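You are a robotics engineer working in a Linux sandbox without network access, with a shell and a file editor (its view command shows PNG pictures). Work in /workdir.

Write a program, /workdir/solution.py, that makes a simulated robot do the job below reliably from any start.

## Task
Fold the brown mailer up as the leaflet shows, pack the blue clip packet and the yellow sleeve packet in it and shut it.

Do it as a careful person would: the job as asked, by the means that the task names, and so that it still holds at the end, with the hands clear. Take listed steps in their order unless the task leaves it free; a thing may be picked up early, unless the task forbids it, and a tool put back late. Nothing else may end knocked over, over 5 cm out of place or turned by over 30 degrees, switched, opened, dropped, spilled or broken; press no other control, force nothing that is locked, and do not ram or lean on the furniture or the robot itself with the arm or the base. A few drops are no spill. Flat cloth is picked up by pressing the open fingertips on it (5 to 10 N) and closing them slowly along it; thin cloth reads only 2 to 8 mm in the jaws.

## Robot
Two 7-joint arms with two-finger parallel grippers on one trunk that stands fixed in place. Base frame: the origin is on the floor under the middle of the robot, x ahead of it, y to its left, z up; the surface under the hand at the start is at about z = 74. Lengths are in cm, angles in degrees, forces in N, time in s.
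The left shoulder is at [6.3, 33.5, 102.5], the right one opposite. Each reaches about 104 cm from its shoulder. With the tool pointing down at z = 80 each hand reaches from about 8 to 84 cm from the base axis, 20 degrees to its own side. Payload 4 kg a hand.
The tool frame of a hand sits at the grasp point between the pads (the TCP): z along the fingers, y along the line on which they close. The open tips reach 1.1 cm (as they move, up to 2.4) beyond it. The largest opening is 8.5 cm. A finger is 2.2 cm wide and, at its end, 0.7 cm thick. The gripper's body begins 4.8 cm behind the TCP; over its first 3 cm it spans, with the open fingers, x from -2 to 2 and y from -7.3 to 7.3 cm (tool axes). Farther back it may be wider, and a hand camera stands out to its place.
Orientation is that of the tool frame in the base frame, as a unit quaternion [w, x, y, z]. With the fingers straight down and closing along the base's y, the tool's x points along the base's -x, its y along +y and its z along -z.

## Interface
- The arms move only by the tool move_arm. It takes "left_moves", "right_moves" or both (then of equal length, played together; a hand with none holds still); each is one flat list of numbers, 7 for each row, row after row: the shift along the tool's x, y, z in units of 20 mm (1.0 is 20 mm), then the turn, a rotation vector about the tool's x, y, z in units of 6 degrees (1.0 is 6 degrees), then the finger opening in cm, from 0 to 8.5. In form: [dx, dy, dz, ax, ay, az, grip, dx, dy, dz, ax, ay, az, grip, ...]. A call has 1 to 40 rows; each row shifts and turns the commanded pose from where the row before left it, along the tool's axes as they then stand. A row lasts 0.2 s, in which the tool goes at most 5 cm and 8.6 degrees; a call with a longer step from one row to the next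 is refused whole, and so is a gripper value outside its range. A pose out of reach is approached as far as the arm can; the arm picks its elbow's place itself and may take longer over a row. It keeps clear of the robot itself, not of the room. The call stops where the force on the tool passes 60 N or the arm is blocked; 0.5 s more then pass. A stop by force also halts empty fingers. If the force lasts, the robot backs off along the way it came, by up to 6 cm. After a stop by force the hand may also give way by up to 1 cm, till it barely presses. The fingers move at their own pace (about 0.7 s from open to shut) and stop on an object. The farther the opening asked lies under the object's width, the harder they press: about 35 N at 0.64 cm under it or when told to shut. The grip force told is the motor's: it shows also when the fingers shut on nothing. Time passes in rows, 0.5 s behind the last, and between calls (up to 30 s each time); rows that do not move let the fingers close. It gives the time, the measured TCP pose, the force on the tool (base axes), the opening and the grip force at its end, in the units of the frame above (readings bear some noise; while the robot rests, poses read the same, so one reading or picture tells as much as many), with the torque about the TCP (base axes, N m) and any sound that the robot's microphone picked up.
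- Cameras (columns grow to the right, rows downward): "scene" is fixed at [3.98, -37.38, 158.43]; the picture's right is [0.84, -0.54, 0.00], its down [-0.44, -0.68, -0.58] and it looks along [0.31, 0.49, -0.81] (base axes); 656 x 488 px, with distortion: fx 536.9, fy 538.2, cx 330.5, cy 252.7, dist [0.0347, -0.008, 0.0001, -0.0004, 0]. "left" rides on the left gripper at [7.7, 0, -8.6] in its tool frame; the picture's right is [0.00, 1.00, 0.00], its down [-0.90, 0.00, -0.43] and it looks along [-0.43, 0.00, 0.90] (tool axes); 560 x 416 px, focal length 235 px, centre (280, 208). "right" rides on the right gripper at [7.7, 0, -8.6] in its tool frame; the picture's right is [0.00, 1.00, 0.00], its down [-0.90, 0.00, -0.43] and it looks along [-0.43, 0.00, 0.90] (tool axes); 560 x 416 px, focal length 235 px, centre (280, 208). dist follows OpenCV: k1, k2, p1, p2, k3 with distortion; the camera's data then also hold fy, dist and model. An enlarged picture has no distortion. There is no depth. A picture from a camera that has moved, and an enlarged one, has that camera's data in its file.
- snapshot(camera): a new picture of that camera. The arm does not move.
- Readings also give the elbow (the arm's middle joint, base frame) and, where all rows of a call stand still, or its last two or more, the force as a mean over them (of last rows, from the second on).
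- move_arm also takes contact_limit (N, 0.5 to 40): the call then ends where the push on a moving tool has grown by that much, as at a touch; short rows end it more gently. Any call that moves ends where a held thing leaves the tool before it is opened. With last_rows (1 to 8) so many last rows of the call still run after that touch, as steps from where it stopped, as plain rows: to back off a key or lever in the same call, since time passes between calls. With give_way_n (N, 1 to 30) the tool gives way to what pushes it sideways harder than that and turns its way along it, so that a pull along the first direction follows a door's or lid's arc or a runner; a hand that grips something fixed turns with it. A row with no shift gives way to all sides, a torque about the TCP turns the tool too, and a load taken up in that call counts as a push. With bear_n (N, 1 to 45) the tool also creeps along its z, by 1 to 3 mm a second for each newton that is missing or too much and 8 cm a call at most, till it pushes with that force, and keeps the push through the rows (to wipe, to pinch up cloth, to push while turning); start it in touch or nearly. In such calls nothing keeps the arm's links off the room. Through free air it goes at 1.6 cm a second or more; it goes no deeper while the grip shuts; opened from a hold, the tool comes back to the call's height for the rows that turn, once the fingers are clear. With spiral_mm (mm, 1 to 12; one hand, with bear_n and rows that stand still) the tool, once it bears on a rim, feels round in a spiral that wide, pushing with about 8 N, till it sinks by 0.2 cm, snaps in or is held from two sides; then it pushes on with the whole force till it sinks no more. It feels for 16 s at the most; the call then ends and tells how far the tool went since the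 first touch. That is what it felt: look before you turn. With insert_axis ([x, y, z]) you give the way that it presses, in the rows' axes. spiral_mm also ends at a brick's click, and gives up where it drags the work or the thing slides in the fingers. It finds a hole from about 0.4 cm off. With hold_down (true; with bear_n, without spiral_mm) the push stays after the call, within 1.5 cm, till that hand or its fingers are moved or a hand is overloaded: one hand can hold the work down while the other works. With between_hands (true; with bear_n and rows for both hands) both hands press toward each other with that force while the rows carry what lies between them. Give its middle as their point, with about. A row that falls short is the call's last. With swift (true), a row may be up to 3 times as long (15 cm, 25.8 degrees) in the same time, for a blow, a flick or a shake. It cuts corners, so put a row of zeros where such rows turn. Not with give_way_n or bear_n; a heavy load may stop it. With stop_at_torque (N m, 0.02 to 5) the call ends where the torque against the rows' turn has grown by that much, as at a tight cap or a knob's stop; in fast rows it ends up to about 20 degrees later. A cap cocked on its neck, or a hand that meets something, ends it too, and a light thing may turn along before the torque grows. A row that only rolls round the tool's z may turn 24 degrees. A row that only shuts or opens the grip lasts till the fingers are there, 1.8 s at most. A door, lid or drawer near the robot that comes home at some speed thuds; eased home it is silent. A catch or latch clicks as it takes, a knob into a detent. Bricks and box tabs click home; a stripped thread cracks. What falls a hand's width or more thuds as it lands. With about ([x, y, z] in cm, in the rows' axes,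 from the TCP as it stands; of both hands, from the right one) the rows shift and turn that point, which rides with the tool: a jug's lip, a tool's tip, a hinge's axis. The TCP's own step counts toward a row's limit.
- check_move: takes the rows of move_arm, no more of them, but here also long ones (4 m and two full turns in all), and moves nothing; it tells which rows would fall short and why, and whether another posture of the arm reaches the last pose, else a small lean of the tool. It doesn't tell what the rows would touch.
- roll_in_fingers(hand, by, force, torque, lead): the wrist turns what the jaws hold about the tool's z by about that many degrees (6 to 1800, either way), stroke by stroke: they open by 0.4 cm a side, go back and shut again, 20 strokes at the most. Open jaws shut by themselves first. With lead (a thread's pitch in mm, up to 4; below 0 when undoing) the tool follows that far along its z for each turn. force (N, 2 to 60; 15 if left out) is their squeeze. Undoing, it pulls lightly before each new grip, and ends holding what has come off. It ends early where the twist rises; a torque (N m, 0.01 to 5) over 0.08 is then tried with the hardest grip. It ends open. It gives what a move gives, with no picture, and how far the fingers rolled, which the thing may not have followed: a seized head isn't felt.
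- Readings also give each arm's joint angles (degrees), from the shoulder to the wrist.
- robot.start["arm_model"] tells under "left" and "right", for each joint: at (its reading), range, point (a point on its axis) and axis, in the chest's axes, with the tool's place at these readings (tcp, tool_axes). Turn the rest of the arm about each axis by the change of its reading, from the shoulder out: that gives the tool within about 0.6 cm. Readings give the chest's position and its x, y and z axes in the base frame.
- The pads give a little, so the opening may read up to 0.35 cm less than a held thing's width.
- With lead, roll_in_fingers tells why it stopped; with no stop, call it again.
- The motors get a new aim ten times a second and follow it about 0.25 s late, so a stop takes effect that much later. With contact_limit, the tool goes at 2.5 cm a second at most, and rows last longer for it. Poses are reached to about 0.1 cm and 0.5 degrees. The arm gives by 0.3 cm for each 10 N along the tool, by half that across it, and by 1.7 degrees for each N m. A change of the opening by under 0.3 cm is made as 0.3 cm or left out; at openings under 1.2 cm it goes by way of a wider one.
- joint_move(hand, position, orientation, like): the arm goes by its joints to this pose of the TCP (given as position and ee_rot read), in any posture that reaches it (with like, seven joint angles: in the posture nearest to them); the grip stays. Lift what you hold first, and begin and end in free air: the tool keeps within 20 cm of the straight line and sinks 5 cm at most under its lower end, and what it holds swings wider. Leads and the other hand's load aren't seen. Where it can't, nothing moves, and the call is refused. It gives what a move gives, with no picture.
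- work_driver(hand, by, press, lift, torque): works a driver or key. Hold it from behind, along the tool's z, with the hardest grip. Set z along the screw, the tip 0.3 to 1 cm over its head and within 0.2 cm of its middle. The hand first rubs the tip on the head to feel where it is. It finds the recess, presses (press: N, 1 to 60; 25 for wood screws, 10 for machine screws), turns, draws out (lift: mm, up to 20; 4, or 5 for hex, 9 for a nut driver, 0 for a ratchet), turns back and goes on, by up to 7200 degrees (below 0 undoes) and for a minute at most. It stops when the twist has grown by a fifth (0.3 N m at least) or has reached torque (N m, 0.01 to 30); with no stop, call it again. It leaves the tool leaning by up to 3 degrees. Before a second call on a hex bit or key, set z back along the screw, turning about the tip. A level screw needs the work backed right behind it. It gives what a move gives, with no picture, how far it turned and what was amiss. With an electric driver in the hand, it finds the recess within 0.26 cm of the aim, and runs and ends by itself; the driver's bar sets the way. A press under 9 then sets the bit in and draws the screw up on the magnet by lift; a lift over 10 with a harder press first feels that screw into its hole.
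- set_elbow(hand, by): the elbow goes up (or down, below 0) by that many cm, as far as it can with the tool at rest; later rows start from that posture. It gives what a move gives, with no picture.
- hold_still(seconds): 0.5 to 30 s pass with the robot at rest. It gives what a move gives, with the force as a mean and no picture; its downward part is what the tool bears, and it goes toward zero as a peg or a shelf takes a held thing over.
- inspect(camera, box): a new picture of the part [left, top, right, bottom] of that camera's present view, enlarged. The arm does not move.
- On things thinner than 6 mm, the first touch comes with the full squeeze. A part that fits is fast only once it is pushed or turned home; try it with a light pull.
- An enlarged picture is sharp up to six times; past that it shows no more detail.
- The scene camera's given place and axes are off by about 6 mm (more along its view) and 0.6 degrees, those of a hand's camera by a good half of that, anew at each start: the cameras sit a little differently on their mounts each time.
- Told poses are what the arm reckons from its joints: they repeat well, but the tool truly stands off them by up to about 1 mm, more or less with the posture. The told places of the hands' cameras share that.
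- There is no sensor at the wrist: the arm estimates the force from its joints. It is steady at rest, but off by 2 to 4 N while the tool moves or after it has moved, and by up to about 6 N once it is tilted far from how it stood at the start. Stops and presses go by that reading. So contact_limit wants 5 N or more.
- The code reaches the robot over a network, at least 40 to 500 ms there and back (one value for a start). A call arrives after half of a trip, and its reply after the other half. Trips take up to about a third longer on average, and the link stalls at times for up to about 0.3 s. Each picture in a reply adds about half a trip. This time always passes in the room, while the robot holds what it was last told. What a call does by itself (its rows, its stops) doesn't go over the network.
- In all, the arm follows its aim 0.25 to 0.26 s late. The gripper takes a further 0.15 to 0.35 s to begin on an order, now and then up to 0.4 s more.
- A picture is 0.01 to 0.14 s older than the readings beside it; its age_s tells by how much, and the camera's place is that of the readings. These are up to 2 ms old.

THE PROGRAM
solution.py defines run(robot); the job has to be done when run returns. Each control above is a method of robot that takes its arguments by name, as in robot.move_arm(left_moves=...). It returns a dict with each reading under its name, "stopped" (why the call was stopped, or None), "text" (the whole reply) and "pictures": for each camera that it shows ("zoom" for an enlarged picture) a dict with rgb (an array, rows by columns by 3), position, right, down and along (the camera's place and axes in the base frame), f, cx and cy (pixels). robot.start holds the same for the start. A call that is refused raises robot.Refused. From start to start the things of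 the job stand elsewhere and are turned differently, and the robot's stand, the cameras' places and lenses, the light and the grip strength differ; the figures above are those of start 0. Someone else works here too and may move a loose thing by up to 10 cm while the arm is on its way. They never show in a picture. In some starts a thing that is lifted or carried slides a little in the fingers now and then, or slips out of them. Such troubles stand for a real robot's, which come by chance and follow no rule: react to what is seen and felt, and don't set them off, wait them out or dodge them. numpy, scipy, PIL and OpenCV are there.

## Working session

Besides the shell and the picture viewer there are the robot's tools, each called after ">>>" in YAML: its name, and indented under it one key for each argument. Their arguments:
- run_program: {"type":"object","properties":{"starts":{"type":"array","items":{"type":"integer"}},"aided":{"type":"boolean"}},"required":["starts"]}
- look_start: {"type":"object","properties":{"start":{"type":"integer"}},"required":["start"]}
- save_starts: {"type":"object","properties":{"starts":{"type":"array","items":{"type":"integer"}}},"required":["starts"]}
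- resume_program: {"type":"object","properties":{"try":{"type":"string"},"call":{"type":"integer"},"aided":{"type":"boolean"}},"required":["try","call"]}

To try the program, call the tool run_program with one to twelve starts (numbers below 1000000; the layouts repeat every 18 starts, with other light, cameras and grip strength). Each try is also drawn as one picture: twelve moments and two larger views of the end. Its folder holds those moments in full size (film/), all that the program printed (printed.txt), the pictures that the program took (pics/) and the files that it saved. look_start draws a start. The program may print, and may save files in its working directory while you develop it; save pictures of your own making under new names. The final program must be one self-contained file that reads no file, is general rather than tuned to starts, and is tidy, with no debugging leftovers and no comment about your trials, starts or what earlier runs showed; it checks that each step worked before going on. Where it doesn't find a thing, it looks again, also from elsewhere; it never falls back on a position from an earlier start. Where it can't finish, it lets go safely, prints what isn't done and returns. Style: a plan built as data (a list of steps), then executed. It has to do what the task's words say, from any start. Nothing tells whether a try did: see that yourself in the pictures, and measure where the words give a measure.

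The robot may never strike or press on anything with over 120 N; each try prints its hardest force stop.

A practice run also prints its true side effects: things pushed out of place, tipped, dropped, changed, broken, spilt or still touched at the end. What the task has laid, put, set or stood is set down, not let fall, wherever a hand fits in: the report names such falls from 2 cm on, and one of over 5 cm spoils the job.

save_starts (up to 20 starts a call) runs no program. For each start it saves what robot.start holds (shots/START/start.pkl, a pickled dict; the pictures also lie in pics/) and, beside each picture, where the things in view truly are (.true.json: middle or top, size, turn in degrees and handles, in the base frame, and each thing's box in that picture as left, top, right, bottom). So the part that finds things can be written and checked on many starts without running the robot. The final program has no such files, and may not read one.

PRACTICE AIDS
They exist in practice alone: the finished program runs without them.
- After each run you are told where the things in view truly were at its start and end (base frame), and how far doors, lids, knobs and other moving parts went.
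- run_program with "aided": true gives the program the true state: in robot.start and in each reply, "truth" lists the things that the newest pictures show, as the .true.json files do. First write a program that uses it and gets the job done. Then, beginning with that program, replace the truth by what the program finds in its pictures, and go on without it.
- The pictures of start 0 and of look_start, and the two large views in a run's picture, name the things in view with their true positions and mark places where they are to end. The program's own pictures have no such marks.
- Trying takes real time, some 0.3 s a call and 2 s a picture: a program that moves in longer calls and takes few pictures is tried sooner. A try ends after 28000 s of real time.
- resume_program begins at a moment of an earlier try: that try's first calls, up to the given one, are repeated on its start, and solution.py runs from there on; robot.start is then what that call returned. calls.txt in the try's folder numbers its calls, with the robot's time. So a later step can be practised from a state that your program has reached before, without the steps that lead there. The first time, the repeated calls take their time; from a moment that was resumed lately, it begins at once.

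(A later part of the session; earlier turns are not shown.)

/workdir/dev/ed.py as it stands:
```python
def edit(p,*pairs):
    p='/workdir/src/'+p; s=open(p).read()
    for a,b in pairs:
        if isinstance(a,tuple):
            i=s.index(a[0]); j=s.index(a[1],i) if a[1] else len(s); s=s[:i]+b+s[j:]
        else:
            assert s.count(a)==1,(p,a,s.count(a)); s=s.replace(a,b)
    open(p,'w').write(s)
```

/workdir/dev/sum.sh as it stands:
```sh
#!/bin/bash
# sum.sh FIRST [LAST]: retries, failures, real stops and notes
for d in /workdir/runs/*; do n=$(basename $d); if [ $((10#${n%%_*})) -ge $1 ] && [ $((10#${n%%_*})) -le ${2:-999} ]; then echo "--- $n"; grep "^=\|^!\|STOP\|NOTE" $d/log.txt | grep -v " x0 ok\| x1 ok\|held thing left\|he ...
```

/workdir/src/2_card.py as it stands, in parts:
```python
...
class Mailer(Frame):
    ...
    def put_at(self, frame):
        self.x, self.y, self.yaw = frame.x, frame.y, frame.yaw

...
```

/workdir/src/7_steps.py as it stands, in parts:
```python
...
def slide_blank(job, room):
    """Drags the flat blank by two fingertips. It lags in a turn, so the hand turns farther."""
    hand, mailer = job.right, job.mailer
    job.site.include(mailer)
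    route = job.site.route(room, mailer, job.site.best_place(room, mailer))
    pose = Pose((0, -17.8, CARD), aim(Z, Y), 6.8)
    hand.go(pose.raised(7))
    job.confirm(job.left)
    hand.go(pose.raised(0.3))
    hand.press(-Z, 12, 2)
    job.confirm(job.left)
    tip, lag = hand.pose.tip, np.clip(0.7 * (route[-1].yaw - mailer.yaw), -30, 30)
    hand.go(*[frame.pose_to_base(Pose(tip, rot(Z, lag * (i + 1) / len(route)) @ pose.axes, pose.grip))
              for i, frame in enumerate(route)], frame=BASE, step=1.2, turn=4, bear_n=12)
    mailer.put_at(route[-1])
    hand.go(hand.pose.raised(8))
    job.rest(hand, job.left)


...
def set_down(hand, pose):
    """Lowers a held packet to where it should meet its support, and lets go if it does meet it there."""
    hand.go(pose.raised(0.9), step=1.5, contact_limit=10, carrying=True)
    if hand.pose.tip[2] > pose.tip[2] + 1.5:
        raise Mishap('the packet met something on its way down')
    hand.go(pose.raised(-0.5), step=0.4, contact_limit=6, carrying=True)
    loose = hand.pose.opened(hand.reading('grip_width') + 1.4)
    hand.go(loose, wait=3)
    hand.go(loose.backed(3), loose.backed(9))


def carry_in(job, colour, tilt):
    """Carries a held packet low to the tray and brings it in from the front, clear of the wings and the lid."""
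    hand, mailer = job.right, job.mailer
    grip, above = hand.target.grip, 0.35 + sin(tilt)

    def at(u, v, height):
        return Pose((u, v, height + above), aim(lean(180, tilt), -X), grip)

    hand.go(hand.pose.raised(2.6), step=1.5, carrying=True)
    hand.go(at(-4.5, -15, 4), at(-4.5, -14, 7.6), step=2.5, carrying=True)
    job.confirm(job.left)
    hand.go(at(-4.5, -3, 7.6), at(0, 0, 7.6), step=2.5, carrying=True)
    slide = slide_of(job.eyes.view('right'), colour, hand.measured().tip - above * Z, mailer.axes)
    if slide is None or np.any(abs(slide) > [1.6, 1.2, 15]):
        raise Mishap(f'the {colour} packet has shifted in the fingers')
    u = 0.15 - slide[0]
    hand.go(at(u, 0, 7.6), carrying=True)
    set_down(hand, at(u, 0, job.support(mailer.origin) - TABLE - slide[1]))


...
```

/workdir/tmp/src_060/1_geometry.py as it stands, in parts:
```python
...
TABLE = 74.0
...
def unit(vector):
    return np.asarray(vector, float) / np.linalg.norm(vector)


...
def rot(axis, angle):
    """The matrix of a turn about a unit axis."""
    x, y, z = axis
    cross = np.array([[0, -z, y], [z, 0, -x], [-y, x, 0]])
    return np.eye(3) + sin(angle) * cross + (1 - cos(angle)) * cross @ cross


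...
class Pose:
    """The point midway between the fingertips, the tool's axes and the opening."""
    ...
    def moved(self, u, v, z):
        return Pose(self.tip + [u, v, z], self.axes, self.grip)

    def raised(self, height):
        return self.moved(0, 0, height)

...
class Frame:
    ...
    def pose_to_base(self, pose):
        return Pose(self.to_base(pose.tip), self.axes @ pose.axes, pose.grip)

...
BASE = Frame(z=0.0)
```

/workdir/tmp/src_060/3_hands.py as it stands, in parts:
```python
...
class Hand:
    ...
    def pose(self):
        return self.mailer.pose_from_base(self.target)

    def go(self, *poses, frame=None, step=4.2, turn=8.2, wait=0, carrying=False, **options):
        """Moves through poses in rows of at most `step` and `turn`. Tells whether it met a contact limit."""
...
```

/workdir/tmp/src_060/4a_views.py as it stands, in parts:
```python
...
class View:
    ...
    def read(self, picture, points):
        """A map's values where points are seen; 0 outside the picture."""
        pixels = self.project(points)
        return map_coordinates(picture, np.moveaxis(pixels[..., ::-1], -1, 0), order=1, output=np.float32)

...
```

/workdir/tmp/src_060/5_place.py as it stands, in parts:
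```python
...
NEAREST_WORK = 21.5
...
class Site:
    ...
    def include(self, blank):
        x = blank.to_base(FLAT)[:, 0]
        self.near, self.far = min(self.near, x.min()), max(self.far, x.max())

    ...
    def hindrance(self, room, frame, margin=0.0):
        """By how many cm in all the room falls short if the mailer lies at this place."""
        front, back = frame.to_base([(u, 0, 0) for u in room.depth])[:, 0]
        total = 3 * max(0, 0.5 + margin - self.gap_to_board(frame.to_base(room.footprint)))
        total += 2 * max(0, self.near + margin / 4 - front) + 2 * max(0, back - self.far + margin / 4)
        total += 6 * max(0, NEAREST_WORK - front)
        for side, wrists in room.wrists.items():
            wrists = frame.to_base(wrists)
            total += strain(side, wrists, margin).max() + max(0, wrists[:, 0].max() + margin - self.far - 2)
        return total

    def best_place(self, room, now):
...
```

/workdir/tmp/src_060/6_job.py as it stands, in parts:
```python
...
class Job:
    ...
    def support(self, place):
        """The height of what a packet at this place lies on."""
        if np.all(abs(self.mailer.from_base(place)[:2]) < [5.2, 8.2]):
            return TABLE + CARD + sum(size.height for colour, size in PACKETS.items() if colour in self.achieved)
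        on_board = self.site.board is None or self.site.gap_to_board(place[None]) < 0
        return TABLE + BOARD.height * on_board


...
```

>>> run_program:
  starts: [36,39,50]
  aided: true

```text
start 36: the program ran to its end; ended at 55 s after 41 calls; force stops 0; side effects: none; picture: runs/060_start36/film.png
truly, at the start (base frame, cm): brown mailer middle [30.0, 19.8, 74.1], turned -79.0 degrees; blue clip packet middle [33.2, -23.7, 76.2], turned 140.0 degrees; brown mailer inside top [30.4, 19.9, 74.3], turned -79.0 degrees; yellow sleeve packet middle [39.0, -16.8, 76.2], turned 140.0 degrees; brown mailer lid middle [45.8, 22.8, 74.1], turned to -0.0 degrees (shut 90.0, open 0.0); brown mailer left lid wing middle [44.0, 32.5, 74.1], turned to 0.0 degrees (shut 90.0, open 0.0); brown mailer tuck flap middle [53.2, 24.2, 74.1], turned to -0.0 degrees (shut 90.0, open 0.0); brown mailer back wall middle [38.0, 21.3, 74.1], turned to -0.0 degrees (shut 90.0, open 0.0); brown mailer left back ear middle [35.9, 31.9, 74.1], turned to 0.0 degrees (shut 90.0, open 0.0); spares work board middle [36.7, -19.5, 74.7], turned 140.0 degrees; brown mailer right lid wing middle [47.6, 13.1, 74.1], turned to 0.0 degrees (shut 90.0, open 0.0); brown mailer right inner wall middle [33.4, 1.9, 74.1], turned to -0.0 degrees (shut 90.0, open 0.0); brown mailer right back ear middle [39.8, 10.7, 74.1], turned to 0.0 degrees (shut 90.0, open 0.0); brown mailer left outer wall middle [27.9, 31.4, 74.1], turned to -0.0 degrees (shut 90.0, open 0.0); brown mailer right wall top middle [32.8, 5.0, 74.1], turned to -0.0 degrees (shut 90.0, open 0.0); brown mailer left wall top middle [27.3, 34.7, 74.1], turned to -0.0 degrees (shut 90.0, open 0.0)
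truly, at the end (base frame, cm): brown mailer middle [30.5, 19.4, 74.2], turned -63.0 degrees; blue clip packet middle [33.2, -23.7, 76.2], turned 140.0 degrees; brown mailer inside top [30.8, 19.6, 74.3], turned -63.0 degrees; yellow sleeve packet middle [39.0, -16.8, 76.2], turned 140.0 degrees; brown mailer left inner wall middle [22.1, 35.7, 74.2], turned to -0.0 degrees (shut 90.0, open 0.0); brown mailer left wall top middle [23.6, 32.8, 74.2], turned to 0.0 degrees (shut 90.0, open 0.0); brown mailer left outer wall middle [25.1, 29.9, 74.2], turned to 0.0 degrees (shut 90.0, open 0.0); brown mailer right inner wall middle [38.8, 3.2, 74.2], turned to 0.3 degrees (shut 90.0, open 0.0); brown mailer right wall top middle [37.4, 6.0, 74.2], turned to -0.3 degrees (shut 90.0, open 0.0); brown mailer left back ear middle [32.6, 32.6, 74.2], turned to 0.0 degrees (shut 90.0, open 0.0); brown mailer right outer wall middle [35.9, 8.9, 74.2], turned to -0.0 degrees (shut 90.0, open 0.0); brown mailer left front ear middle [18.5, 25.3, 74.2], turned to 0.0 degrees (shut 90.0, open 0.0); brown mailer right front ear middle [28.3, 6.2, 74.2], turned to 0.0 degrees (shut 90.0, open 0.0); brown mailer right back ear middle [42.5, 13.5, 74.2], turned to 0.0 degrees (shut 90.0, open 0.0); brown mailer left lid wing middle [40.3, 35.5, 74.2], turned to 0.0 degrees (shut 90.0, open 0.0); brown mailer back wall middle [37.7, 23.1, 74.2], turned to -0.0 degrees (shut 90.0, open 0.0)
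truly, parts that move: brown mailer lid turns from 90 (shut) to 0 (open) degrees: -0 at the start, -0 to -0 on the way, 0 at the end; brown mailer left lid wing turns from 90 (shut) to 0 (open) degrees: 0 at the start, 0 to 0 on the way, 0 at the end; brown mailer tuck flap turns from 90 (shut) to 0 (open) degrees: -0 at the start, -0 to -0 on the way, -0 at the end; brown mailer back wall turns from 90 (shut) to 0 (open) degrees: -0 at the start, -0 to -0 on the way, -0 at the end; brown mailer left back ear turns from 90 (shut) to 0 (open) degrees: 0 at the start, 0 to 0 on the way, 0 at the end; brown mailer right lid wing turns from 90 (shut) to 0 (open) degrees: 0 at the start, 0 to 0 on the way, 0 at the end; brown mailer right inner wall turns from 90 (shut) to 0 (open) degrees: -0 at the start, -0 to 0.3 on the way, 0.3 at the end; brown mailer right back ear turns from 90 (shut) to 0 (open) degrees: 0 at the start, 0 to 0 on the way, 0 at the end
Not done: make room for the front wall; adjust the cameras; raise the front wall; raise the back wall; fold the left ears in; fold the right ears in; roll the right side in; roll the left side in; fold the left wing; fold the flap; fold the right wing; pack the blue packet; pack the yellow packet; shut the lid

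start 39: the program ran to its end; ended at 784 s after 331 calls; force stops 0; side effects: none; picture: runs/060_start39/film.png
truly, at the start (base frame, cm): brown mailer middle [32.1, 14.6, 74.1], turned -60.0 degrees; blue clip packet middle [36.6, -15.6, 76.2], turned 18.0 degrees; brown mailer inside top [32.5, 14.8, 74.3], turned -60.0 degrees; yellow sleeve packet middle [39.4, -24.2, 76.2], turned 18.0 degrees; brown mailer lid middle [46.1, 22.6, 74.1], turned to -0.0 degrees (shut 90.0, open 0.0); brown mailer tuck flap middle [52.6, 26.4, 74.1], turned to -0.0 degrees (shut 90.0, open 0.0); brown mailer right lid wing middle [51.0, 14.1, 74.1], turned to 0.0 degrees (shut 90.0, open 0.0); brown mailer back wall middle [39.2, 18.6, 74.1], turned to -0.0 degrees (shut 90.0, open 0.0); brown mailer left lid wing middle [41.2, 31.1, 74.1], turned to 0.0 degrees (shut 90.0, open 0.0); spares work board middle [38.3, -20.9, 74.7], turned 18.0 degrees; brown mailer right back ear middle [44.4, 9.2, 74.1], turned to 0.0 degrees (shut 90.0, open 0.0); brown mailer left back ear middle [33.7, 27.9, 74.1], turned to 0.0 degrees (shut 90.0, open 0.0); brown mailer right inner wall middle [41.2, -1.3, 74.1], turned to -0.0 degrees (shut 90.0, open 0.0); brown mailer right outer wall middle [38.0, 4.4, 74.1], turned to -0.0 degrees (shut 90.0, open 0.0); brown mailer right wall top middle [39.7, 1.5, 74.1], turned to -0.0 degrees (shut 90.0, open 0.0); brown mailer left outer wall middle [26.3, 24.8, 74.1], turned to -0.0 degrees (shut 90.0, open 0.0)
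truly, at the end (base frame, cm): brown mailer left wall top middle [38.8, 33.1, 80.0], turned to 94.3 degrees (shut 90.0, open 0.0); brown mailer right wall top middle [41.0, 16.2, 80.0], turned to 91.5 degrees (shut 90.0, open 0.0); brown mailer left outer wall middle [38.8, 33.5, 77.1], turned to 89.6 degrees (shut 90.0, open 0.0); brown mailer left lid wing middle [39.1, 32.0, 77.7], turned to 100.3 degrees (shut 90.0, open 0.0); brown mailer left inner wall middle [38.9, 32.8, 77.1], turned to 85.0 degrees (shut 90.0, open 0.0); brown mailer right lid wing middle [41.0, 17.4, 77.7], turned to 99.6 degrees (shut 90.0, open 0.0); brown mailer right outer wall middle [41.0, 15.9, 77.1], turned to 89.5 degrees (shut 90.0, open 0.0); brown mailer right inner wall middle [40.9, 16.6, 77.2], turned to 87.8 degrees (shut 90.0, open 0.0); brown mailer lid middle [40.0, 24.7, 79.8], turned to 91.5 degrees (shut 90.0, open 0.0); brown mailer front wall middle [34.8, 24.0, 77.1], turned to 89.3 degrees (shut 90.0, open 0.0); brown mailer tuck flap middle [35.1, 24.1, 77.0], turned to 88.1 degrees (shut 90.0, open 0.0); brown mailer back wall middle [45.0, 25.3, 77.1], turned to 91.0 degrees (shut 90.0, open 0.0); mailer leaflet middle [77.3, 8.8, 87.3], turned -83.0 degrees; spares work board middle [38.3, -20.9, 74.7], turned 18.0 degrees; orange work t-shirt middle [60.4, 70.9, 78.0], its own corners (two of the hem, then the upper outer ends) [[60.6, 82.6, 74.7], [61.5, 69.0, 74.1], [49.7, 80.7, 74.5], [67.0, 78.7, 74.1]], the middle of its top edge [58.4, 58.0, 75.0], 13% lying open
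truly, parts that move: brown mailer lid turns from 90 (shut) to 0 (open) degrees: -0 at the start, -77.8 to 91.5 on the way, 91.5 at the end; brown mailer tuck flap turns from 90 (shut) to 0 (open) degrees: -0 at the start, -0 to 111.6 on the way, 88.1 at the end; brown mailer right lid wing turns from 90 (shut) to 0 (open) degrees: 0 at the start, 0 to 167.9 on the way, 99.6 at the end; brown mailer back wall turns from 90 (shut) to 0 (open) degrees: -0 at the start, -0 to 160.2 on the way, 91 at the end; brown mailer left lid wing turns from 90 (shut) to 0 (open) degrees: 0 at the start, 0 to 169.2 on the way, 100.3 at the end; brown mailer right back ear turns from 90 (shut) to 0 (open) degrees: 0 at the start, -75.1 to 160.1 on the way, 89.5 at the end; brown mailer left back ear turns from 90 (shut) to 0 (open) degrees: 0 at the start, -75.1 to 164.3 on the way, 89.5 at the end; brown mailer right inner wall turns from 90 (shut) to 0 (open) degrees: -0 at the start, -0.1 to 108.7 on the way, 87.8 at the end
The mailer is folded, packed and shut.

start 50: the program ran to its end; ended at 638 s after 326 calls; force stops 0; side effects: none; picture: runs/060_start50/film.png
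truly, at the start (base frame, cm): brown mailer middle [48.2, 8.9, 74.1], turned -110.0 degrees; blue clip packet middle [51.6, -21.6, 76.2], turned 59.0 degrees; brown mailer inside top [48.6, 8.8, 74.3], turned -110.0 degrees; yellow sleeve packet middle [59.3, -26.3, 76.2], turned 59.0 degrees; brown mailer back wall middle [55.8, 6.2, 74.1], turned to -0.0 degrees (shut 90.0, open 0.0); brown mailer left back ear middle [59.4, 16.3, 74.1], turned to 0.0 degrees (shut 90.0, open 0.0); brown mailer left outer wall middle [52.2, 20.0, 74.1], turned to -0.0 degrees (shut 90.0, open 0.0); brown mailer left wall top middle [53.4, 23.1, 74.1], turned to -0.0 degrees (shut 90.0, open 0.0); brown mailer front wall middle [40.6, 11.7, 74.1], turned to 0.0 degrees (shut 90.0, open 0.0); brown mailer left front ear middle [44.4, 21.8, 74.1], turned to -0.0 degrees (shut 90.0, open 0.0); brown mailer left inner wall middle [54.5, 26.1, 74.1], turned to -0.0 degrees (shut 90.0, open 0.0); brown mailer lid middle [63.3, 3.4, 74.1], turned to -0.0 degrees (shut 90.0, open 0.0); brown mailer left lid wing middle [66.7, 12.7, 74.1], turned to 0.0 degrees (shut 90.0, open 0.0); brown mailer right back ear middle [52.0, -3.9, 74.1], turned to 0.0 degrees (shut 90.0, open 0.0); brown mailer right outer wall middle [44.1, -2.1, 74.1], turned to -0.0 degrees (shut 90.0, open 0.0); brown mailer right front ear middle [37.0, 1.6, 74.1], turned to -0.0 degrees (shut 90.0, open 0.0)
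truly, at the end (base frame, cm): brown mailer left wall top middle [44.9, 24.8, 80.0], turned to 94.1 degrees (shut 90.0, open 0.0); brown mailer right wall top middle [47.0, 7.9, 80.0], turned to 91.7 degrees (shut 90.0, open 0.0); brown mailer left lid wing middle [45.2, 23.5, 77.8], turned to 102.1 degrees (shut 90.0, open 0.0); brown mailer left outer wall middle [44.9, 25.1, 77.1], turned to 89.6 degrees (shut 90.0, open 0.0); brown mailer left inner wall middle [45.0, 24.4, 77.1], turned to 85.2 degrees (shut 90.0, open 0.0); brown mailer right lid wing middle [46.9, 9.1, 77.8], turned to 101.8 degrees (shut 90.0, open 0.0); brown mailer right outer wall middle [47.0, 7.5, 77.1], turned to 89.5 degrees (shut 90.0, open 0.0); brown mailer right inner wall middle [46.9, 8.2, 77.2], turned to 87.6 degrees (shut 90.0, open 0.0); brown mailer lid middle [46.0, 16.3, 79.9], turned to 90.8 degrees (shut 90.0, open 0.0); brown mailer tuck flap middle [41.1, 15.7, 77.1], turned to 88.8 degrees (shut 90.0, open 0.0); brown mailer front wall middle [40.8, 15.7, 77.1], turned to 89.3 degrees (shut 90.0, open 0.0); brown mailer back wall middle [51.0, 16.9, 77.1], turned to 91.1 degrees (shut 90.0, open 0.0); spares work board middle [56.3, -24.5, 74.7], turned 59.0 degrees; mailer leaflet middle [87.9, -0.4, 87.3], turned -96.0 degrees
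truly, parts that move: brown mailer back wall turns from 90 (shut) to 0 (open) degrees: -0 at the start, -0 to 160.7 on the way, 91.1 at the end; brown mailer left back ear turns from 90 (shut) to 0 (open) degrees: 0 at the start, -76.8 to 163.7 on the way, 89.7 at the end; brown mailer left outer wall turns from 90 (shut) to 0 (open) degrees: -0 at the start, -0 to 90.6 on the way, 89.6 at the end; brown mailer left wall top turns from 90 (shut) to 0 (open) degrees: -0 at the start, -0 to 98.7 on the way, 94.1 at the end; brown mailer front wall turns from 90 (shut) to 0 (open) degrees: 0 at the start, 0 to 151.8 on the way, 89.3 at the end; brown mailer left front ear turns from 90 (shut) to 0 (open) degrees: -0 at the start, -49.7 to 163.5 on the way, 89.9 at the end; brown mailer left inner wall turns from 90 (shut) to 0 (open) degrees: -0 at the start, -0.1 to 108.9 on the way, 85.2 at the end; brown mailer lid turns from 90 (shut) to 0 (open) degrees: -0 at the start, -77.7 to 90.8 on the way, 90.8 at the end
The mailer is folded, packed and shut.
```

```bash
cd /workdir; dev/sum.sh 60; sed -n '/## 2/,$p' runs/060_start36/log.txt | cut -c1-170 | head -50; grep -h "^=" runs/060_start39/log.txt | grep -v x0 | cut -c1-150;  grep -h "^~" runs/060_start39/log.txt | cut -c1-110 | awk 'NR%3==0'; grep -h "slide\|~ blue\|~ yel" runs/060_start50/log.txt
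```

```text
--- 060_start36
= 2 make room for the front wall @15 x2 FAILED t52 (30.6,19.8,26.9) 
! Not done: make room for the front wall; adjust the cameras; raise the front wall; raise the back wall; fold the left ears in; fold the right ears in
--- 060_start39
! @238 check True 0.1s d(-0.0,0.0,-0.2) q0.95 err(0.01,0.14,-0.42) lw=4
! @241 check True 0.1s d(-0.0,0.1,0.3) q0.93 err(-0.01,0.16,-0.23) lw=4
! @255 check True 0.1s d(-0.1,0.1,-0.2) q0.93 err(-0.04,0.11,-0.19) lw=4
! @258 check True 0.1s d(-0.0,0.1,0.5) q0.92 err(-0.06,0.18,0.23) lw=4
! @269 track True 1.6s d(0.2,-0.1,-0.4) q0.98 err(0.01,0.12,0.06) lw=4
! slide blue [ 0.08 -0.57 -0.31] true [-0.06  0.01 -0.17] t0
! @288 track True 0.2s d(0.0,0.1,-0.1) q0.98 err(0.03,0.11,0.08) lw=4
! @305 track True 0.2s d(0.0,0.1,-0.1) q0.98 err(0.02,0.11,0.07) lw=4
! @307 check True 0.1s d(-0.1,0.0,-0.0) q0.96 err(-0.09,0.13,0.00) lw=4
! @310 check True 0.1s d(-0.0,0.0,0.3) q0.96 err(-0.09,0.15,0.19) lw=5
! @331 track True 2.5s d(0.2,-0.1,-0.4) q0.99 err(0.03,0.10,0.06) lw=5
! The mailer is folded, packed and shut.
--- 060_start50
! @326 track True 2.6s d(0.2,0.0,-0.1) q1.00 err(0.00,-0.00,-0.09) FL=-9 LI=4
! The mailer is folded, packed and shut.
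## 2 make room for the front wall @15
# try 1 make room for the front wall at (30.2,20.2,10.2) 
16 move t26 r12 (-0.07,-17.75,7.23) F(-1,-1,1) w6.8/0 q(103,43,36) s10 M(-0.2,-0.4)y1 
17 snap t26
~ @17 check True 0.1s d(0.0,-0.1,0.1) q0.93 err(0.24,0.23,-0.27) 
18 move t27 r2 (-0.14,-17.84,0.55) F(-1,-1,1) w6.8/0 q(106,33,34) s9 M(-0.3,-0.3)y1 
19 move t28 r3 (-0.10,-17.86,0.30) F(-3,-1,11) w6.9/4 q(106,33,34) s9 M(-0.3,-0.3)y1 
20 snap t28
~ @20 check True 0.1s d(-0.0,0.0,0.0) q0.92 err(0.24,0.23,-0.26) 
21 move t31 r8 (5.79,-17.31,0.26) F(-6,1,14) w7.0/5 q(95,42,60) s16 M(-0.6,-1.1)y17 
22 move t32 r2 (-0.16,-17.76,7.47) F(-2,0,0) w6.8/0 q(93,50,62) s17 M(-2.0,-0.2)y1  STOP stopped in row 2 (right hand): the held thing left the tool; the commanded pose i
23 move t33 r1 (-0.24,-17.49,8.22) F(-3,-1,-0) w6.8/0 q(92,52,62) s17 M(-2.0,-0.2)y1 
24 move t35 r11 (-0.99,-17.43,26.82) F(-3,-0,2) w8.5/0 q(103,42,140) s48 M(-2.0,-0.2)y1 
25 move t36 l2 (0.91,16.47,25.59) F(0,3,-3) w8.5/0 q(131,60,11) s52 M(-2.0,-0.2)y1 
26 snap t36
27 snap t36
~ @27 track True 0.1s d(-1.8,0.1,0.3) q0.94 err(0.25,0.30,-0.32) 
# try 2 make room for the front wall at (29.9,19.3,26.3) 
28 move t41 r11 (-0.08,-17.72,7.31) F(-1,-1,1) w6.8/0 q(96,47,53) s13 M(-0.2,-0.3)y1 
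29 snap t41
~ @29 check True 0.1s d(0.0,-0.1,0.1) q0.96 err(0.27,0.22,-0.21) 
30 move t42 r2 (-0.16,-17.67,0.56) F(-2,0,-0) w6.8/0 q(98,38,51) s13 M(-0.3,-0.2)y1 
31 move t43 r3 (-0.08,-17.75,0.29) F(-3,-1,11) w6.9/4 q(98,38,51) s13 M(-0.3,-0.2)y1 
32 snap t43
~ @32 check True 0.1s d(-0.0,-0.0,0.0) q0.95 err(0.26,0.22,-0.20) 
33 move t46 r8 (1.28,-17.58,0.26) F(-6,-0,12) w7.0/6 q(95,40,52) s13 M(0.6,-0.1)y1 
34 move t47 r2 (-0.22,-17.75,6.76) F(-0,-1,1) w6.8/0 q(93,48,54) s14 M(-1.2,-0.1)y1  STOP stopped in row 2 (right hand): the held thing left the tool; the commanded pose 
35 move t48 r1 (-0.31,-17.61,8.29) F(-1,-1,1) w6.8/0 q(92,50,54) s14 M(-1.2,-0.1)y1 
36 move t51 r12 (-1.07,-17.35,26.78) F(-2,1,2) w8.5/0 q(103,42,142) s47 M(-1.2,-0.1)y1 
37 move t52 l2 (0.94,16.46,25.59) F(0,2,-3) w8.5/0 q(131,60,11) s52 M(-1.2,-0.1)y1 
38 snap t52
39 snap t52
~ @39 track True 0.1s d(-0.9,0.2,0.9) q0.93 err(0.27,0.29,-0.36) 
= 2 make room for the front wall @15 x2 FAILED t52 (30.6,19.8,26.9) 
40 move t54 l2 (1.27,16.45,25.61) F(-0,1,-3) w8.5/0 q(132,61,11) s52 M(-0.2,-0.3)y0 
41 move t55 r2 (-1.23,-17.44,26.79) F(-2,0,2) w8.5/0 q(105,41,142) s46 M(-0.2,-0.3)y0 
! Not done: make room for the front wall; adjust the cameras; raise the front wall; raise the back wall; fold the left ears in; fold the right ears in; roll the right sid
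= 0 find the blank @0 x1 ok t15 (32.0,14.5,30.2) 
= 1 find the packets @9 x1 ok t26 (32.0,14.5,30.2) 
= 3 adjust the cameras @17 x1 ok t58 (32.2,14.7,29.9) 
= 4 raise the front wall @34 x1 ok t124 (32.8,14.7,30.2) FR=87 BA=38 lfe=-23 rfe=-26
= 5 raise the back wall @63 x1 ok t171 (32.8,14.8,30.2) FR=87 BA=89 LI=-35 lfe=-23 lbe=-40 rfe=-26 rbe=-43
= + make room for the sides @79 x1 ok t199 (39.1,24.0,6.6) FR=87 BA=82 LI=-38 lfe=-24 lbe=-41 rfe=-23 rbe=-44
= 6 fold the left ears in @79 x1 ok t254 (39.2,24.1,6.5) FR=77 BA=81 LI=-38 lfe=94 lbe=96 rfe=-25 rbe=-43
= 7 fold the right ears in @109 x1 ok t311 (39.2,24.1,6.5) FR=76 BA=73 LI=-38 lfe=94 lbe=97 rfe=96 rbe=93
= + set the walls upright @129 x1 ok t354 (39.2,24.3,7.2) FR=87 BA=89 LI=-38 lfe=95 lbe=96 rfe=96 rbe=94
= 8 roll the right side in @129 x1 ok t431 (39.4,24.5,7.2) FR=89 BA=89 LI=-38 lfe=95 lbe=97 rfe=84 rbe=101 ro=89 rt=93 ri=85
= 9 roll the left side in @185 x1 ok t514 (39.7,24.7,6.8) FR=89 BA=90 LI=-39 lfe=83 lbe=96 lo=90 lt=94 li=86 rfe=84 rbe=101 ro=89 rt=93 ri=85
= 10 fold the left wing @222 x1 ok t557 (39.5,24.8,7.1) FR=90 BA=90 LI=-40 lfe=84 lbe=97 lw=103 lo=90 lt=94 li=85 rfe=84 rbe=101 ro=89 rt=94 ri=86
= 11 fold the flap @236 x1 ok t598 (39.6,24.8,7.5) FR=90 BA=91 LI=-41 FL=55 lfe=84 lbe=97 lw=103 lo=90 lt=95 li=85 rfe=84 rbe=101 ro=89 rt=94 ri=85
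= 12 fold the right wing @253 x1 ok t645 (39.8,24.8,7.4) FR=90 BA=90 LI=-42 FL=54 lfe=85 lbe=98 lw=104 lo=91 lt=95 li=85 rfe=84 rbe=100 rw=99 ro=88 rt
= 13 pack the blue packet @269 x1 ok t687 (39.8,24.8,7.5) FR=90 BA=90 LI=-42 FL=54 lfe=85 lbe=98 lw=104 lo=91 lt=95 li=84 rfe=84 rbe=100 rw=100 ro=89 
= 14 pack the yellow packet @288 x1 ok t721 (39.8,24.8,7.5) FR=90 BA=90 LI=-42 FL=54 lfe=84 lbe=99 lw=104 lo=91 lt=96 li=84 rfe=84 rbe=100 rw=100 ro=8
= 15 shut the lid @305 x1 ok t783 (39.9,24.8,7.2) FR=90 BA=91 LI=90 FL=85 lfe=84 lbe=99 lw=105 lo=90 lt=96 li=84 rfe=84 rbe=100 rw=97 ro=89 rt=95 ri=8
~ @9 track True 0.1s d(-0.0,-0.0,0.0) q0.84 err(-0.17,-0.03,0.37) 
~ blue (37.0,-16.7,30.9,75.4) False true [36.6, -15.6, 76.2] 18.0 t0
~ yellow (39.5,-24.9,17.3,75.4) True true [39.4, -24.2, 76.2] 18.0 t0
~ @34 track True 0.1s d(-0.0,0.0,-0.0) q0.96 err(0.05,0.02,0.07) 
~ @63 track True 2.6s d(0.6,-0.2,0.3) q0.96 err(0.04,0.02,-0.00) 
~ @79 track True 3.3s d(0.0,0.0,-0.1) q0.97 err(0.06,0.05,0.03) 
~ @89 track True 0.2s d(-0.4,0.1,0.6) q0.96 err(-0.00,0.02,0.18) 
~ @109 track True 3.5s d(0.1,-0.0,-0.1) q0.95 err(0.02,0.03,0.08) 
~ @129 track True 3.4s d(-0.0,0.0,0.1) q0.96 err(0.00,0.03,0.11) 
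~ @148 track True 0.9s d(0.0,0.2,0.8) q0.97 err(0.02,0.01,0.12) 
~ @185 track True 4.2s d(0.1,0.2,0.1) q0.95 err(-0.01,0.07,0.03) 
~ @222 track True 3.2s d(0.3,0.1,-0.5) q0.95 err(0.02,0.05,-0.08) 
~ @236 track True 1.9s d(0.0,0.0,-0.2) q0.97 err(0.02,0.09,-0.26) 
~ blue (36.7,-15.7,17.4,75.4) True true [36.6, -15.6, 76.2] 18.0 t0
~ @295 check True 0.1s d(-0.0,-0.1,0.1) q0.99 err(0.01,0.05,0.12) 
~ blue None False true [51.6, -21.6, 76.2] 59.0 t0
~ yellow None False true [59.3, -26.3, 76.2] 59.0 t0
~ blue (51.8,-21.9,55.9,75.4) True true [51.6, -21.6, 76.2] 59.0 t0
~ yellow (59.5,-26.8,60.0,75.4) True true [59.3, -26.3, 76.2] 59.0 t0
~ blue (51.7,-21.7,59.5,75.4) True true [51.6, -21.6, 76.2] 59.0 t0
~ slide blue [-0.14  0.15  4.01] true [ 0.09 -0.02 -0.06] t0
~ yellow (59.2,-26.3,58.0,75.4) True true [59.3, -26.3, 76.2] 59.0 t0
~ slide yellow [-0.34 -0.29  2.56] true [-0.1  -0.04 -0.47] t1
```

```bash
cd /workdir; python3 - <<'E'
exec(open('dev/ed.py').read())
edit('5_place.py',("6 * max(0, NEAREST_WORK - front)","6 * max(0, NEAREST_WORK + margin / 3 - front)"))
edit('7_steps.py',(('    """Drags the flat blank','    pose = Pose((0, -17.8'),'''    """Drags the flat blank by two fingertips. They slip a little, so the hand goes and turns farther."""
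    hand, mailer = job.right, job.mailer
    job.site.include(mailer)
    route = job.site.route(room, mailer, job.site.best_place(room, mailer))
'''),
(("    tip, lag = ","    mailer.put_at(route[-1])\n    hand.go(hand.pose.raised(8))"),'''    held, lag = hand.pose, np.clip(0.7 * (route[-1].yaw - mailer.yaw), -30, 30)
    path = [frame.pose_to_base(Pose(held.tip, rot(Z, lag * (i + 1) / len(route)) @ pose.axes, pose.grip))
            for i, frame in enumerate(route)]
    hand.go(*path, path[-1].moved(*0.8 * unit(path[-1].tip - path[-2].tip)), frame=BASE, step=1.2, turn=4, bear_n=12)
'''),
("job.support(mailer.origin) - TABLE - slide[1])","job.support(mailer.origin) - TABLE)"),
("pose.raised(-0.5), step=0.4","pose.raised(-0.7), step=0.4"),
("[1.6, 1.2, 15]","[1.6, 1.5, 15]"))
E
./build.py; cp -r src tmp/src_061
```

```text
(no output)
```

>>> run_program:
  starts: [54,55,58,60,62,64,66,67,69,71,56,59]

```text
start 54: the program ran to its end; ended at 176 s after 102 calls; force stops 0; side effects: none; picture: runs/061_start54/film.png
truly, at the start (base frame, cm): brown mailer middle [30.0, 19.8, 74.1], turned -79.0 degrees; blue clip packet middle [33.2, -23.7, 76.2], turned 140.0 degrees; brown mailer inside top [30.4, 19.9, 74.3], turned -79.0 degrees; yellow sleeve packet middle [39.0, -16.8, 76.2], turned 140.0 degrees; brown mailer lid middle [45.8, 22.8, 74.1], turned to -0.0 degrees (shut 90.0, open 0.0); brown mailer tuck flap middle [53.2, 24.2, 74.1], turned to -0.0 degrees (shut 90.0, open 0.0); brown mailer left lid wing middle [44.0, 32.5, 74.1], turned to 0.0 degrees (shut 90.0, open 0.0); brown mailer back wall middle [38.0, 21.3, 74.1], turned to -0.0 degrees (shut 90.0, open 0.0); spares work board middle [36.7, -19.5, 74.7], turned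 140.0 degrees; brown mailer right lid wing middle [47.6, 13.1, 74.1], turned to 0.0 degrees (shut 90.0, open 0.0); brown mailer left back ear middle [35.9, 31.9, 74.1], turned to 0.0 degrees (shut 90.0, open 0.0); brown mailer right back ear middle [39.8, 10.7, 74.1], turned to 0.0 degrees (shut 90.0, open 0.0); brown mailer left outer wall middle [27.9, 31.4, 74.1], turned to -0.0 degrees (shut 90.0, open 0.0); mailer leaflet middle [73.8, 10.4, 87.3], turned -95.0 degrees; brown mailer left wall top middle [27.3, 34.7, 74.1], turned to -0.0 degrees (shut 90.0, open 0.0); brown mailer right outer wall middle [32.2, 8.2, 74.1], turned to -0.0 degrees (shut 90.0, open 0.0)
truly, at the end (base frame, cm): brown mailer middle [32.6, 20.0, 74.2], turned -62.0 degrees; blue clip packet middle [33.2, -23.7, 76.2], turned 140.0 degrees; brown mailer inside top [33.0, 20.2, 74.3], turned -62.0 degrees; yellow sleeve packet middle [39.0, -16.8, 76.2], turned 140.0 degrees; brown mailer left inner wall middle [24.1, 36.2, 74.2], turned to 0.0 degrees (shut 90.0, open 0.0); brown mailer left wall top middle [25.6, 33.4, 74.2], turned to 0.0 degrees (shut 90.0, open 0.0); brown mailer left outer wall middle [27.1, 30.5, 74.2], turned to -0.0 degrees (shut 90.0, open 0.0); brown mailer right inner wall middle [41.0, 3.8, 74.2], turned to 0.3 degrees (shut 90.0, open 0.0); brown mailer right wall top middle [39.6, 6.7, 74.2], turned to -0.2 degrees (shut 90.0, open 0.0); brown mailer left back ear middle [34.7, 33.2, 74.2], turned to 0.0 degrees (shut 90.0, open 0.0); brown mailer right outer wall middle [38.0, 9.6, 74.2], turned to -0.0 degrees (shut 90.0, open 0.0); brown mailer left front ear middle [20.6, 25.9, 74.2], turned to 0.0 degrees (shut 90.0, open 0.0); brown mailer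 right front ear middle [30.5, 6.8, 74.2], turned to 0.0 degrees (shut 90.0, open 0.0); brown mailer right back ear middle [44.6, 14.2, 74.2], turned to 0.0 degrees (shut 90.0, open 0.0); brown mailer left lid wing middle [42.3, 36.2, 74.2], turned to 0.0 degrees (shut 90.0, open 0.0); brown mailer back wall middle [39.8, 23.8, 74.2], turned to -0.0 degrees (shut 90.0, open 0.0)
truly, parts that move: brown mailer lid turns from 90 (shut) to 0 (open) degrees: -0 at the start, -0 to -0 on the way, 0 at the end; brown mailer tuck flap turns from 90 (shut) to 0 (open) degrees: -0 at the start, -0 to -0 on the way, -0 at the end; brown mailer left lid wing turns from 90 (shut) to 0 (open) degrees: 0 at the start, 0 to 0 on the way, 0 at the end; brown mailer back wall turns from 90 (shut) to 0 (open) degrees: -0 at the start, -0 to -0 on the way, -0 at the end; brown mailer right lid wing turns from 90 (shut) to 0 (open) degrees: 0 at the start, 0 to 0.1 on the way, 0.1 at the end; brown mailer left back ear turns from 90 (shut) to 0 (open) degrees: 0 at the start, 0 to 0 on the way, 0 at the end; brown mailer right back ear turns from 90 (shut) to 0 (open) degrees: 0 at the start, 0 to 0 on the way, 0 at the end; brown mailer left outer wall turns from 90 (shut) to 0 (open) degrees: -0 at the start, -0 to -0 on the way, -0 at the end
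Not done: adjust the cameras; raise the front wall; raise the back wall; fold the left ears in; fold the right ears in; roll the right side in; roll the left side in; fold the left wing; fold the flap; fold the right wing; pack the blue packet; pack the yellow packet; shut the lid

start 55: the program ran to its end; ended at 728 s after 384 calls; force stops 0; side effects: none; picture: runs/061_start55/film.png
truly, at the start (base frame, cm): brown mailer middle [39.3, 21.2, 74.1], turned -100.0 degrees; blue clip packet middle [48.3, -18.6, 76.2], turned 65.0 degrees; brown mailer inside top [39.7, 21.1, 74.3], turned -100.0 degrees; yellow sleeve packet middle [56.5, -22.4, 76.2], turned 65.0 degrees; brown mailer left back ear middle [49.0, 30.4, 74.1], turned to 0.0 degrees (shut 90.0, open 0.0); brown mailer left lid wing middle [56.8, 28.0, 74.1], turned to 0.0 degrees (shut 90.0, open 0.0); brown mailer left wall top middle [41.9, 36.0, 74.1], turned to -0.0 degrees (shut 90.0, open 0.0); brown mailer left outer wall middle [41.4, 32.8, 74.1], turned to -0.0 degrees (shut 90.0, open 0.0); brown mailer left inner wall middle [42.5, 39.2, 74.1], turned to -0.0 degrees (shut 90.0, open 0.0); brown mailer back wall middle [47.3, 19.8, 74.1], turned to -0.0 degrees (shut 90.0, open 0.0); brown mailer lid middle [55.1, 18.4, 74.1], turned to -0.0 degrees (shut 90.0, open 0.0); brown mailer left front ear middle [33.3, 33.2, 74.1], turned to -0.0 degrees (shut 90.0, open 0.0); spares work board middle [53.3, -20.9, 74.7], turned 65.0 degrees; brown mailer tuck flap middle [62.5, 17.0, 74.1], turned to -0.0 degrees (shut 90.0, open 0.0); brown mailer right inner wall middle [36.1, 3.2, 74.1], turned to -0.0 degrees (shut 90.0, open 0.0); brown mailer front wall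 middle [31.3, 22.6, 74.1], turned to 0.0 degrees (shut 90.0, open 0.0)
truly, at the end (base frame, cm): brown mailer left wall top middle [43.8, 26.8, 80.0], turned to 93.8 degrees (shut 90.0, open 0.0); brown mailer right wall top middle [45.6, 9.8, 80.0], turned to 91.5 degrees (shut 90.0, open 0.0); brown mailer left outer wall middle [43.7, 27.1, 77.1], turned to 89.6 degrees (shut 90.0, open 0.0); brown mailer left lid wing middle [44.0, 25.6, 77.7], turned to 99.6 degrees (shut 90.0, open 0.0); brown mailer left inner wall middle [43.8, 26.4, 77.1], turned to 85.5 degrees (shut 90.0, open 0.0); brown mailer right lid wing middle [45.6, 11.0, 77.7], turned to 99.9 degrees (shut 90.0, open 0.0); brown mailer right outer wall middle [45.6, 9.5, 77.1], turned to 89.5 degrees (shut 90.0, open 0.0); brown mailer right inner wall middle [45.5, 10.2, 77.2], turned to 87.8 degrees (shut 90.0, open 0.0); brown mailer lid middle [44.7, 18.3, 79.8], turned to 91.4 degrees (shut 90.0, open 0.0); brown mailer front wall middle [39.5, 17.7, 77.1], turned to 89.3 degrees (shut 90.0, open 0.0); brown mailer tuck flap middle [39.8, 17.8, 77.0], turned to 88.1 degrees (shut 90.0, open 0.0); brown mailer back wall middle [49.7, 18.8, 77.1], turned to 91.1 degrees (shut 90.0, open 0.0); spares work board middle [53.3, -20.9, 74.7], turned 65.0 degrees; mailer leaflet middle [80.6, 16.5, 87.3], turned -81.0 degrees
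truly, parts that move: brown mailer left back ear turns from 90 (shut) to 0 (open) degrees: 0 at the start, -76.9 to 165.5 on the way, 89.4 at the end; brown mailer left lid wing turns from 90 (shut) to 0 (open) degrees: 0 at the start, 0 to 168.4 on the way, 99.6 at the end; brown mailer left wall top turns from 90 (shut) to 0 (open) degrees: -0 at the start, -0 to 98.8 on the way, 93.8 at the end; brown mailer left outer wall turns from 90 (shut) to 0 (open) degrees: -0 at the start, -0 to 90.6 on the way, 89.6 at the end; brown mailer left inner wall turns from 90 (shut) to 0 (open) degrees: -0 at the start, -0.1 to 109.3 on the way, 85.5 at the end; brown mailer back wall turns from 90 (shut) to 0 (open) degrees: -0 at the start, -0 to 160.7 on the way, 91.1 at the end; brown mailer lid turns from 90 (shut) to 0 (open) degrees: -0 at the start, -77.5 to 91.4 on the way, 91.4 at the end; brown mailer left front ear turns from 90 (shut) to 0 (open) degrees: -0 at the start, -50.2 to 162.1 on the way, 89.8 at the end
  return _methods._mean(a, axis=axis, dtype=dtype,
  ret = ret.dtype.type(ret / rcount)
The mailer is folded, packed and shut.

start 58: the program ran to its end; ended at 685 s after 330 calls; force stops 0; side effects: none; picture: runs/061_start58/film.png
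truly, at the start (base frame, cm): brown mailer middle [40.5, 23.0, 74.1], turned -54.0 degrees; blue clip packet middle [48.4, -16.5, 76.2], turned 6.0 degrees; brown mailer inside top [40.9, 23.3, 74.3], turned -54.0 degrees; yellow sleeve packet middle [49.2, -25.4, 76.2], turned 6.0 degrees; spares work board middle [48.9, -21.9, 74.7], turned 6.0 degrees; brown mailer back wall middle [47.1, 27.8, 74.1], turned to -0.0 degrees (shut 90.0, open 0.0); brown mailer right back ear middle [53.3, 19.1, 74.1], turned to 0.0 degrees (shut 90.0, open 0.0); brown mailer right outer wall middle [47.5, 13.5, 74.1], turned to -0.0 degrees (shut 90.0, open 0.0); brown mailer right lid wing middle [59.3, 24.6, 74.1], turned to 0.0 degrees (shut 90.0, open 0.0); brown mailer lid middle [53.5, 32.5, 74.1], turned to -0.0 degrees (shut 90.0, open 0.0); brown mailer right wall top middle [49.5, 10.9, 74.1], turned to -0.0 degrees (shut 90.0, open 0.0); brown mailer right inner wall middle [51.3, 8.3, 74.1], turned to -0.0 degrees (shut 90.0, open 0.0); brown mailer left back ear middle [40.6, 36.4, 74.1], turned to 0.0 degrees (shut 90.0, open 0.0); brown mailer front wall middle [34.0, 18.3, 74.1], turned to 0.0 degrees (shut 90.0, open 0.0); brown mailer right front ear middle [40.5, 9.7, 74.1], turned to -0.0 degrees (shut 90.0, open 0.0); brown mailer tuck flap middle [59.6, 37.0, 74.1], turned to -0.0 degrees (shut 90.0, open 0.0)
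truly, at the end (base frame, cm): brown mailer left wall top middle [40.8, 30.7, 80.0], turned to 94.2 degrees (shut 90.0, open 0.0); brown mailer right wall top middle [43.2, 13.8, 80.0], turned to 91.6 degrees (shut 90.0, open 0.0); brown mailer left lid wing middle [41.1, 29.6, 77.7], turned to 97.7 degrees (shut 90.0, open 0.0); brown mailer left outer wall middle [40.8, 31.0, 77.1], turned to 89.6 degrees (shut 90.0, open 0.0); brown mailer left inner wall middle [40.9, 30.3, 77.1], turned to 85.1 degrees (shut 90.0, open 0.0); brown mailer right lid wing middle [43.1, 15.0, 77.7], turned to 98.2 degrees (shut 90.0, open 0.0); brown mailer right outer wall middle [43.2, 13.5, 77.1], turned to 89.5 degrees (shut 90.0, open 0.0); brown mailer right inner wall middle [43.1, 14.2, 77.2], turned to 87.7 degrees (shut 90.0, open 0.0); brown mailer lid middle [42.0, 22.3, 79.8], turned to 91.4 degrees (shut 90.0, open 0.0); brown mailer front wall middle [36.8, 21.6, 77.1], turned to 89.3 degrees (shut 90.0, open 0.0); brown mailer tuck flap middle [37.1, 21.6, 77.0], turned to 88.1 degrees (shut 90.0, open 0.0); brown mailer back wall middle [47.0, 23.0, 77.1], turned to 91.1 degrees (shut 90.0, open 0.0); spares work board middle [48.9, -21.9, 74.7], turned 6.0 degrees; mailer leaflet middle [81.2, 13.7, 87.3], turned -93.0 degrees
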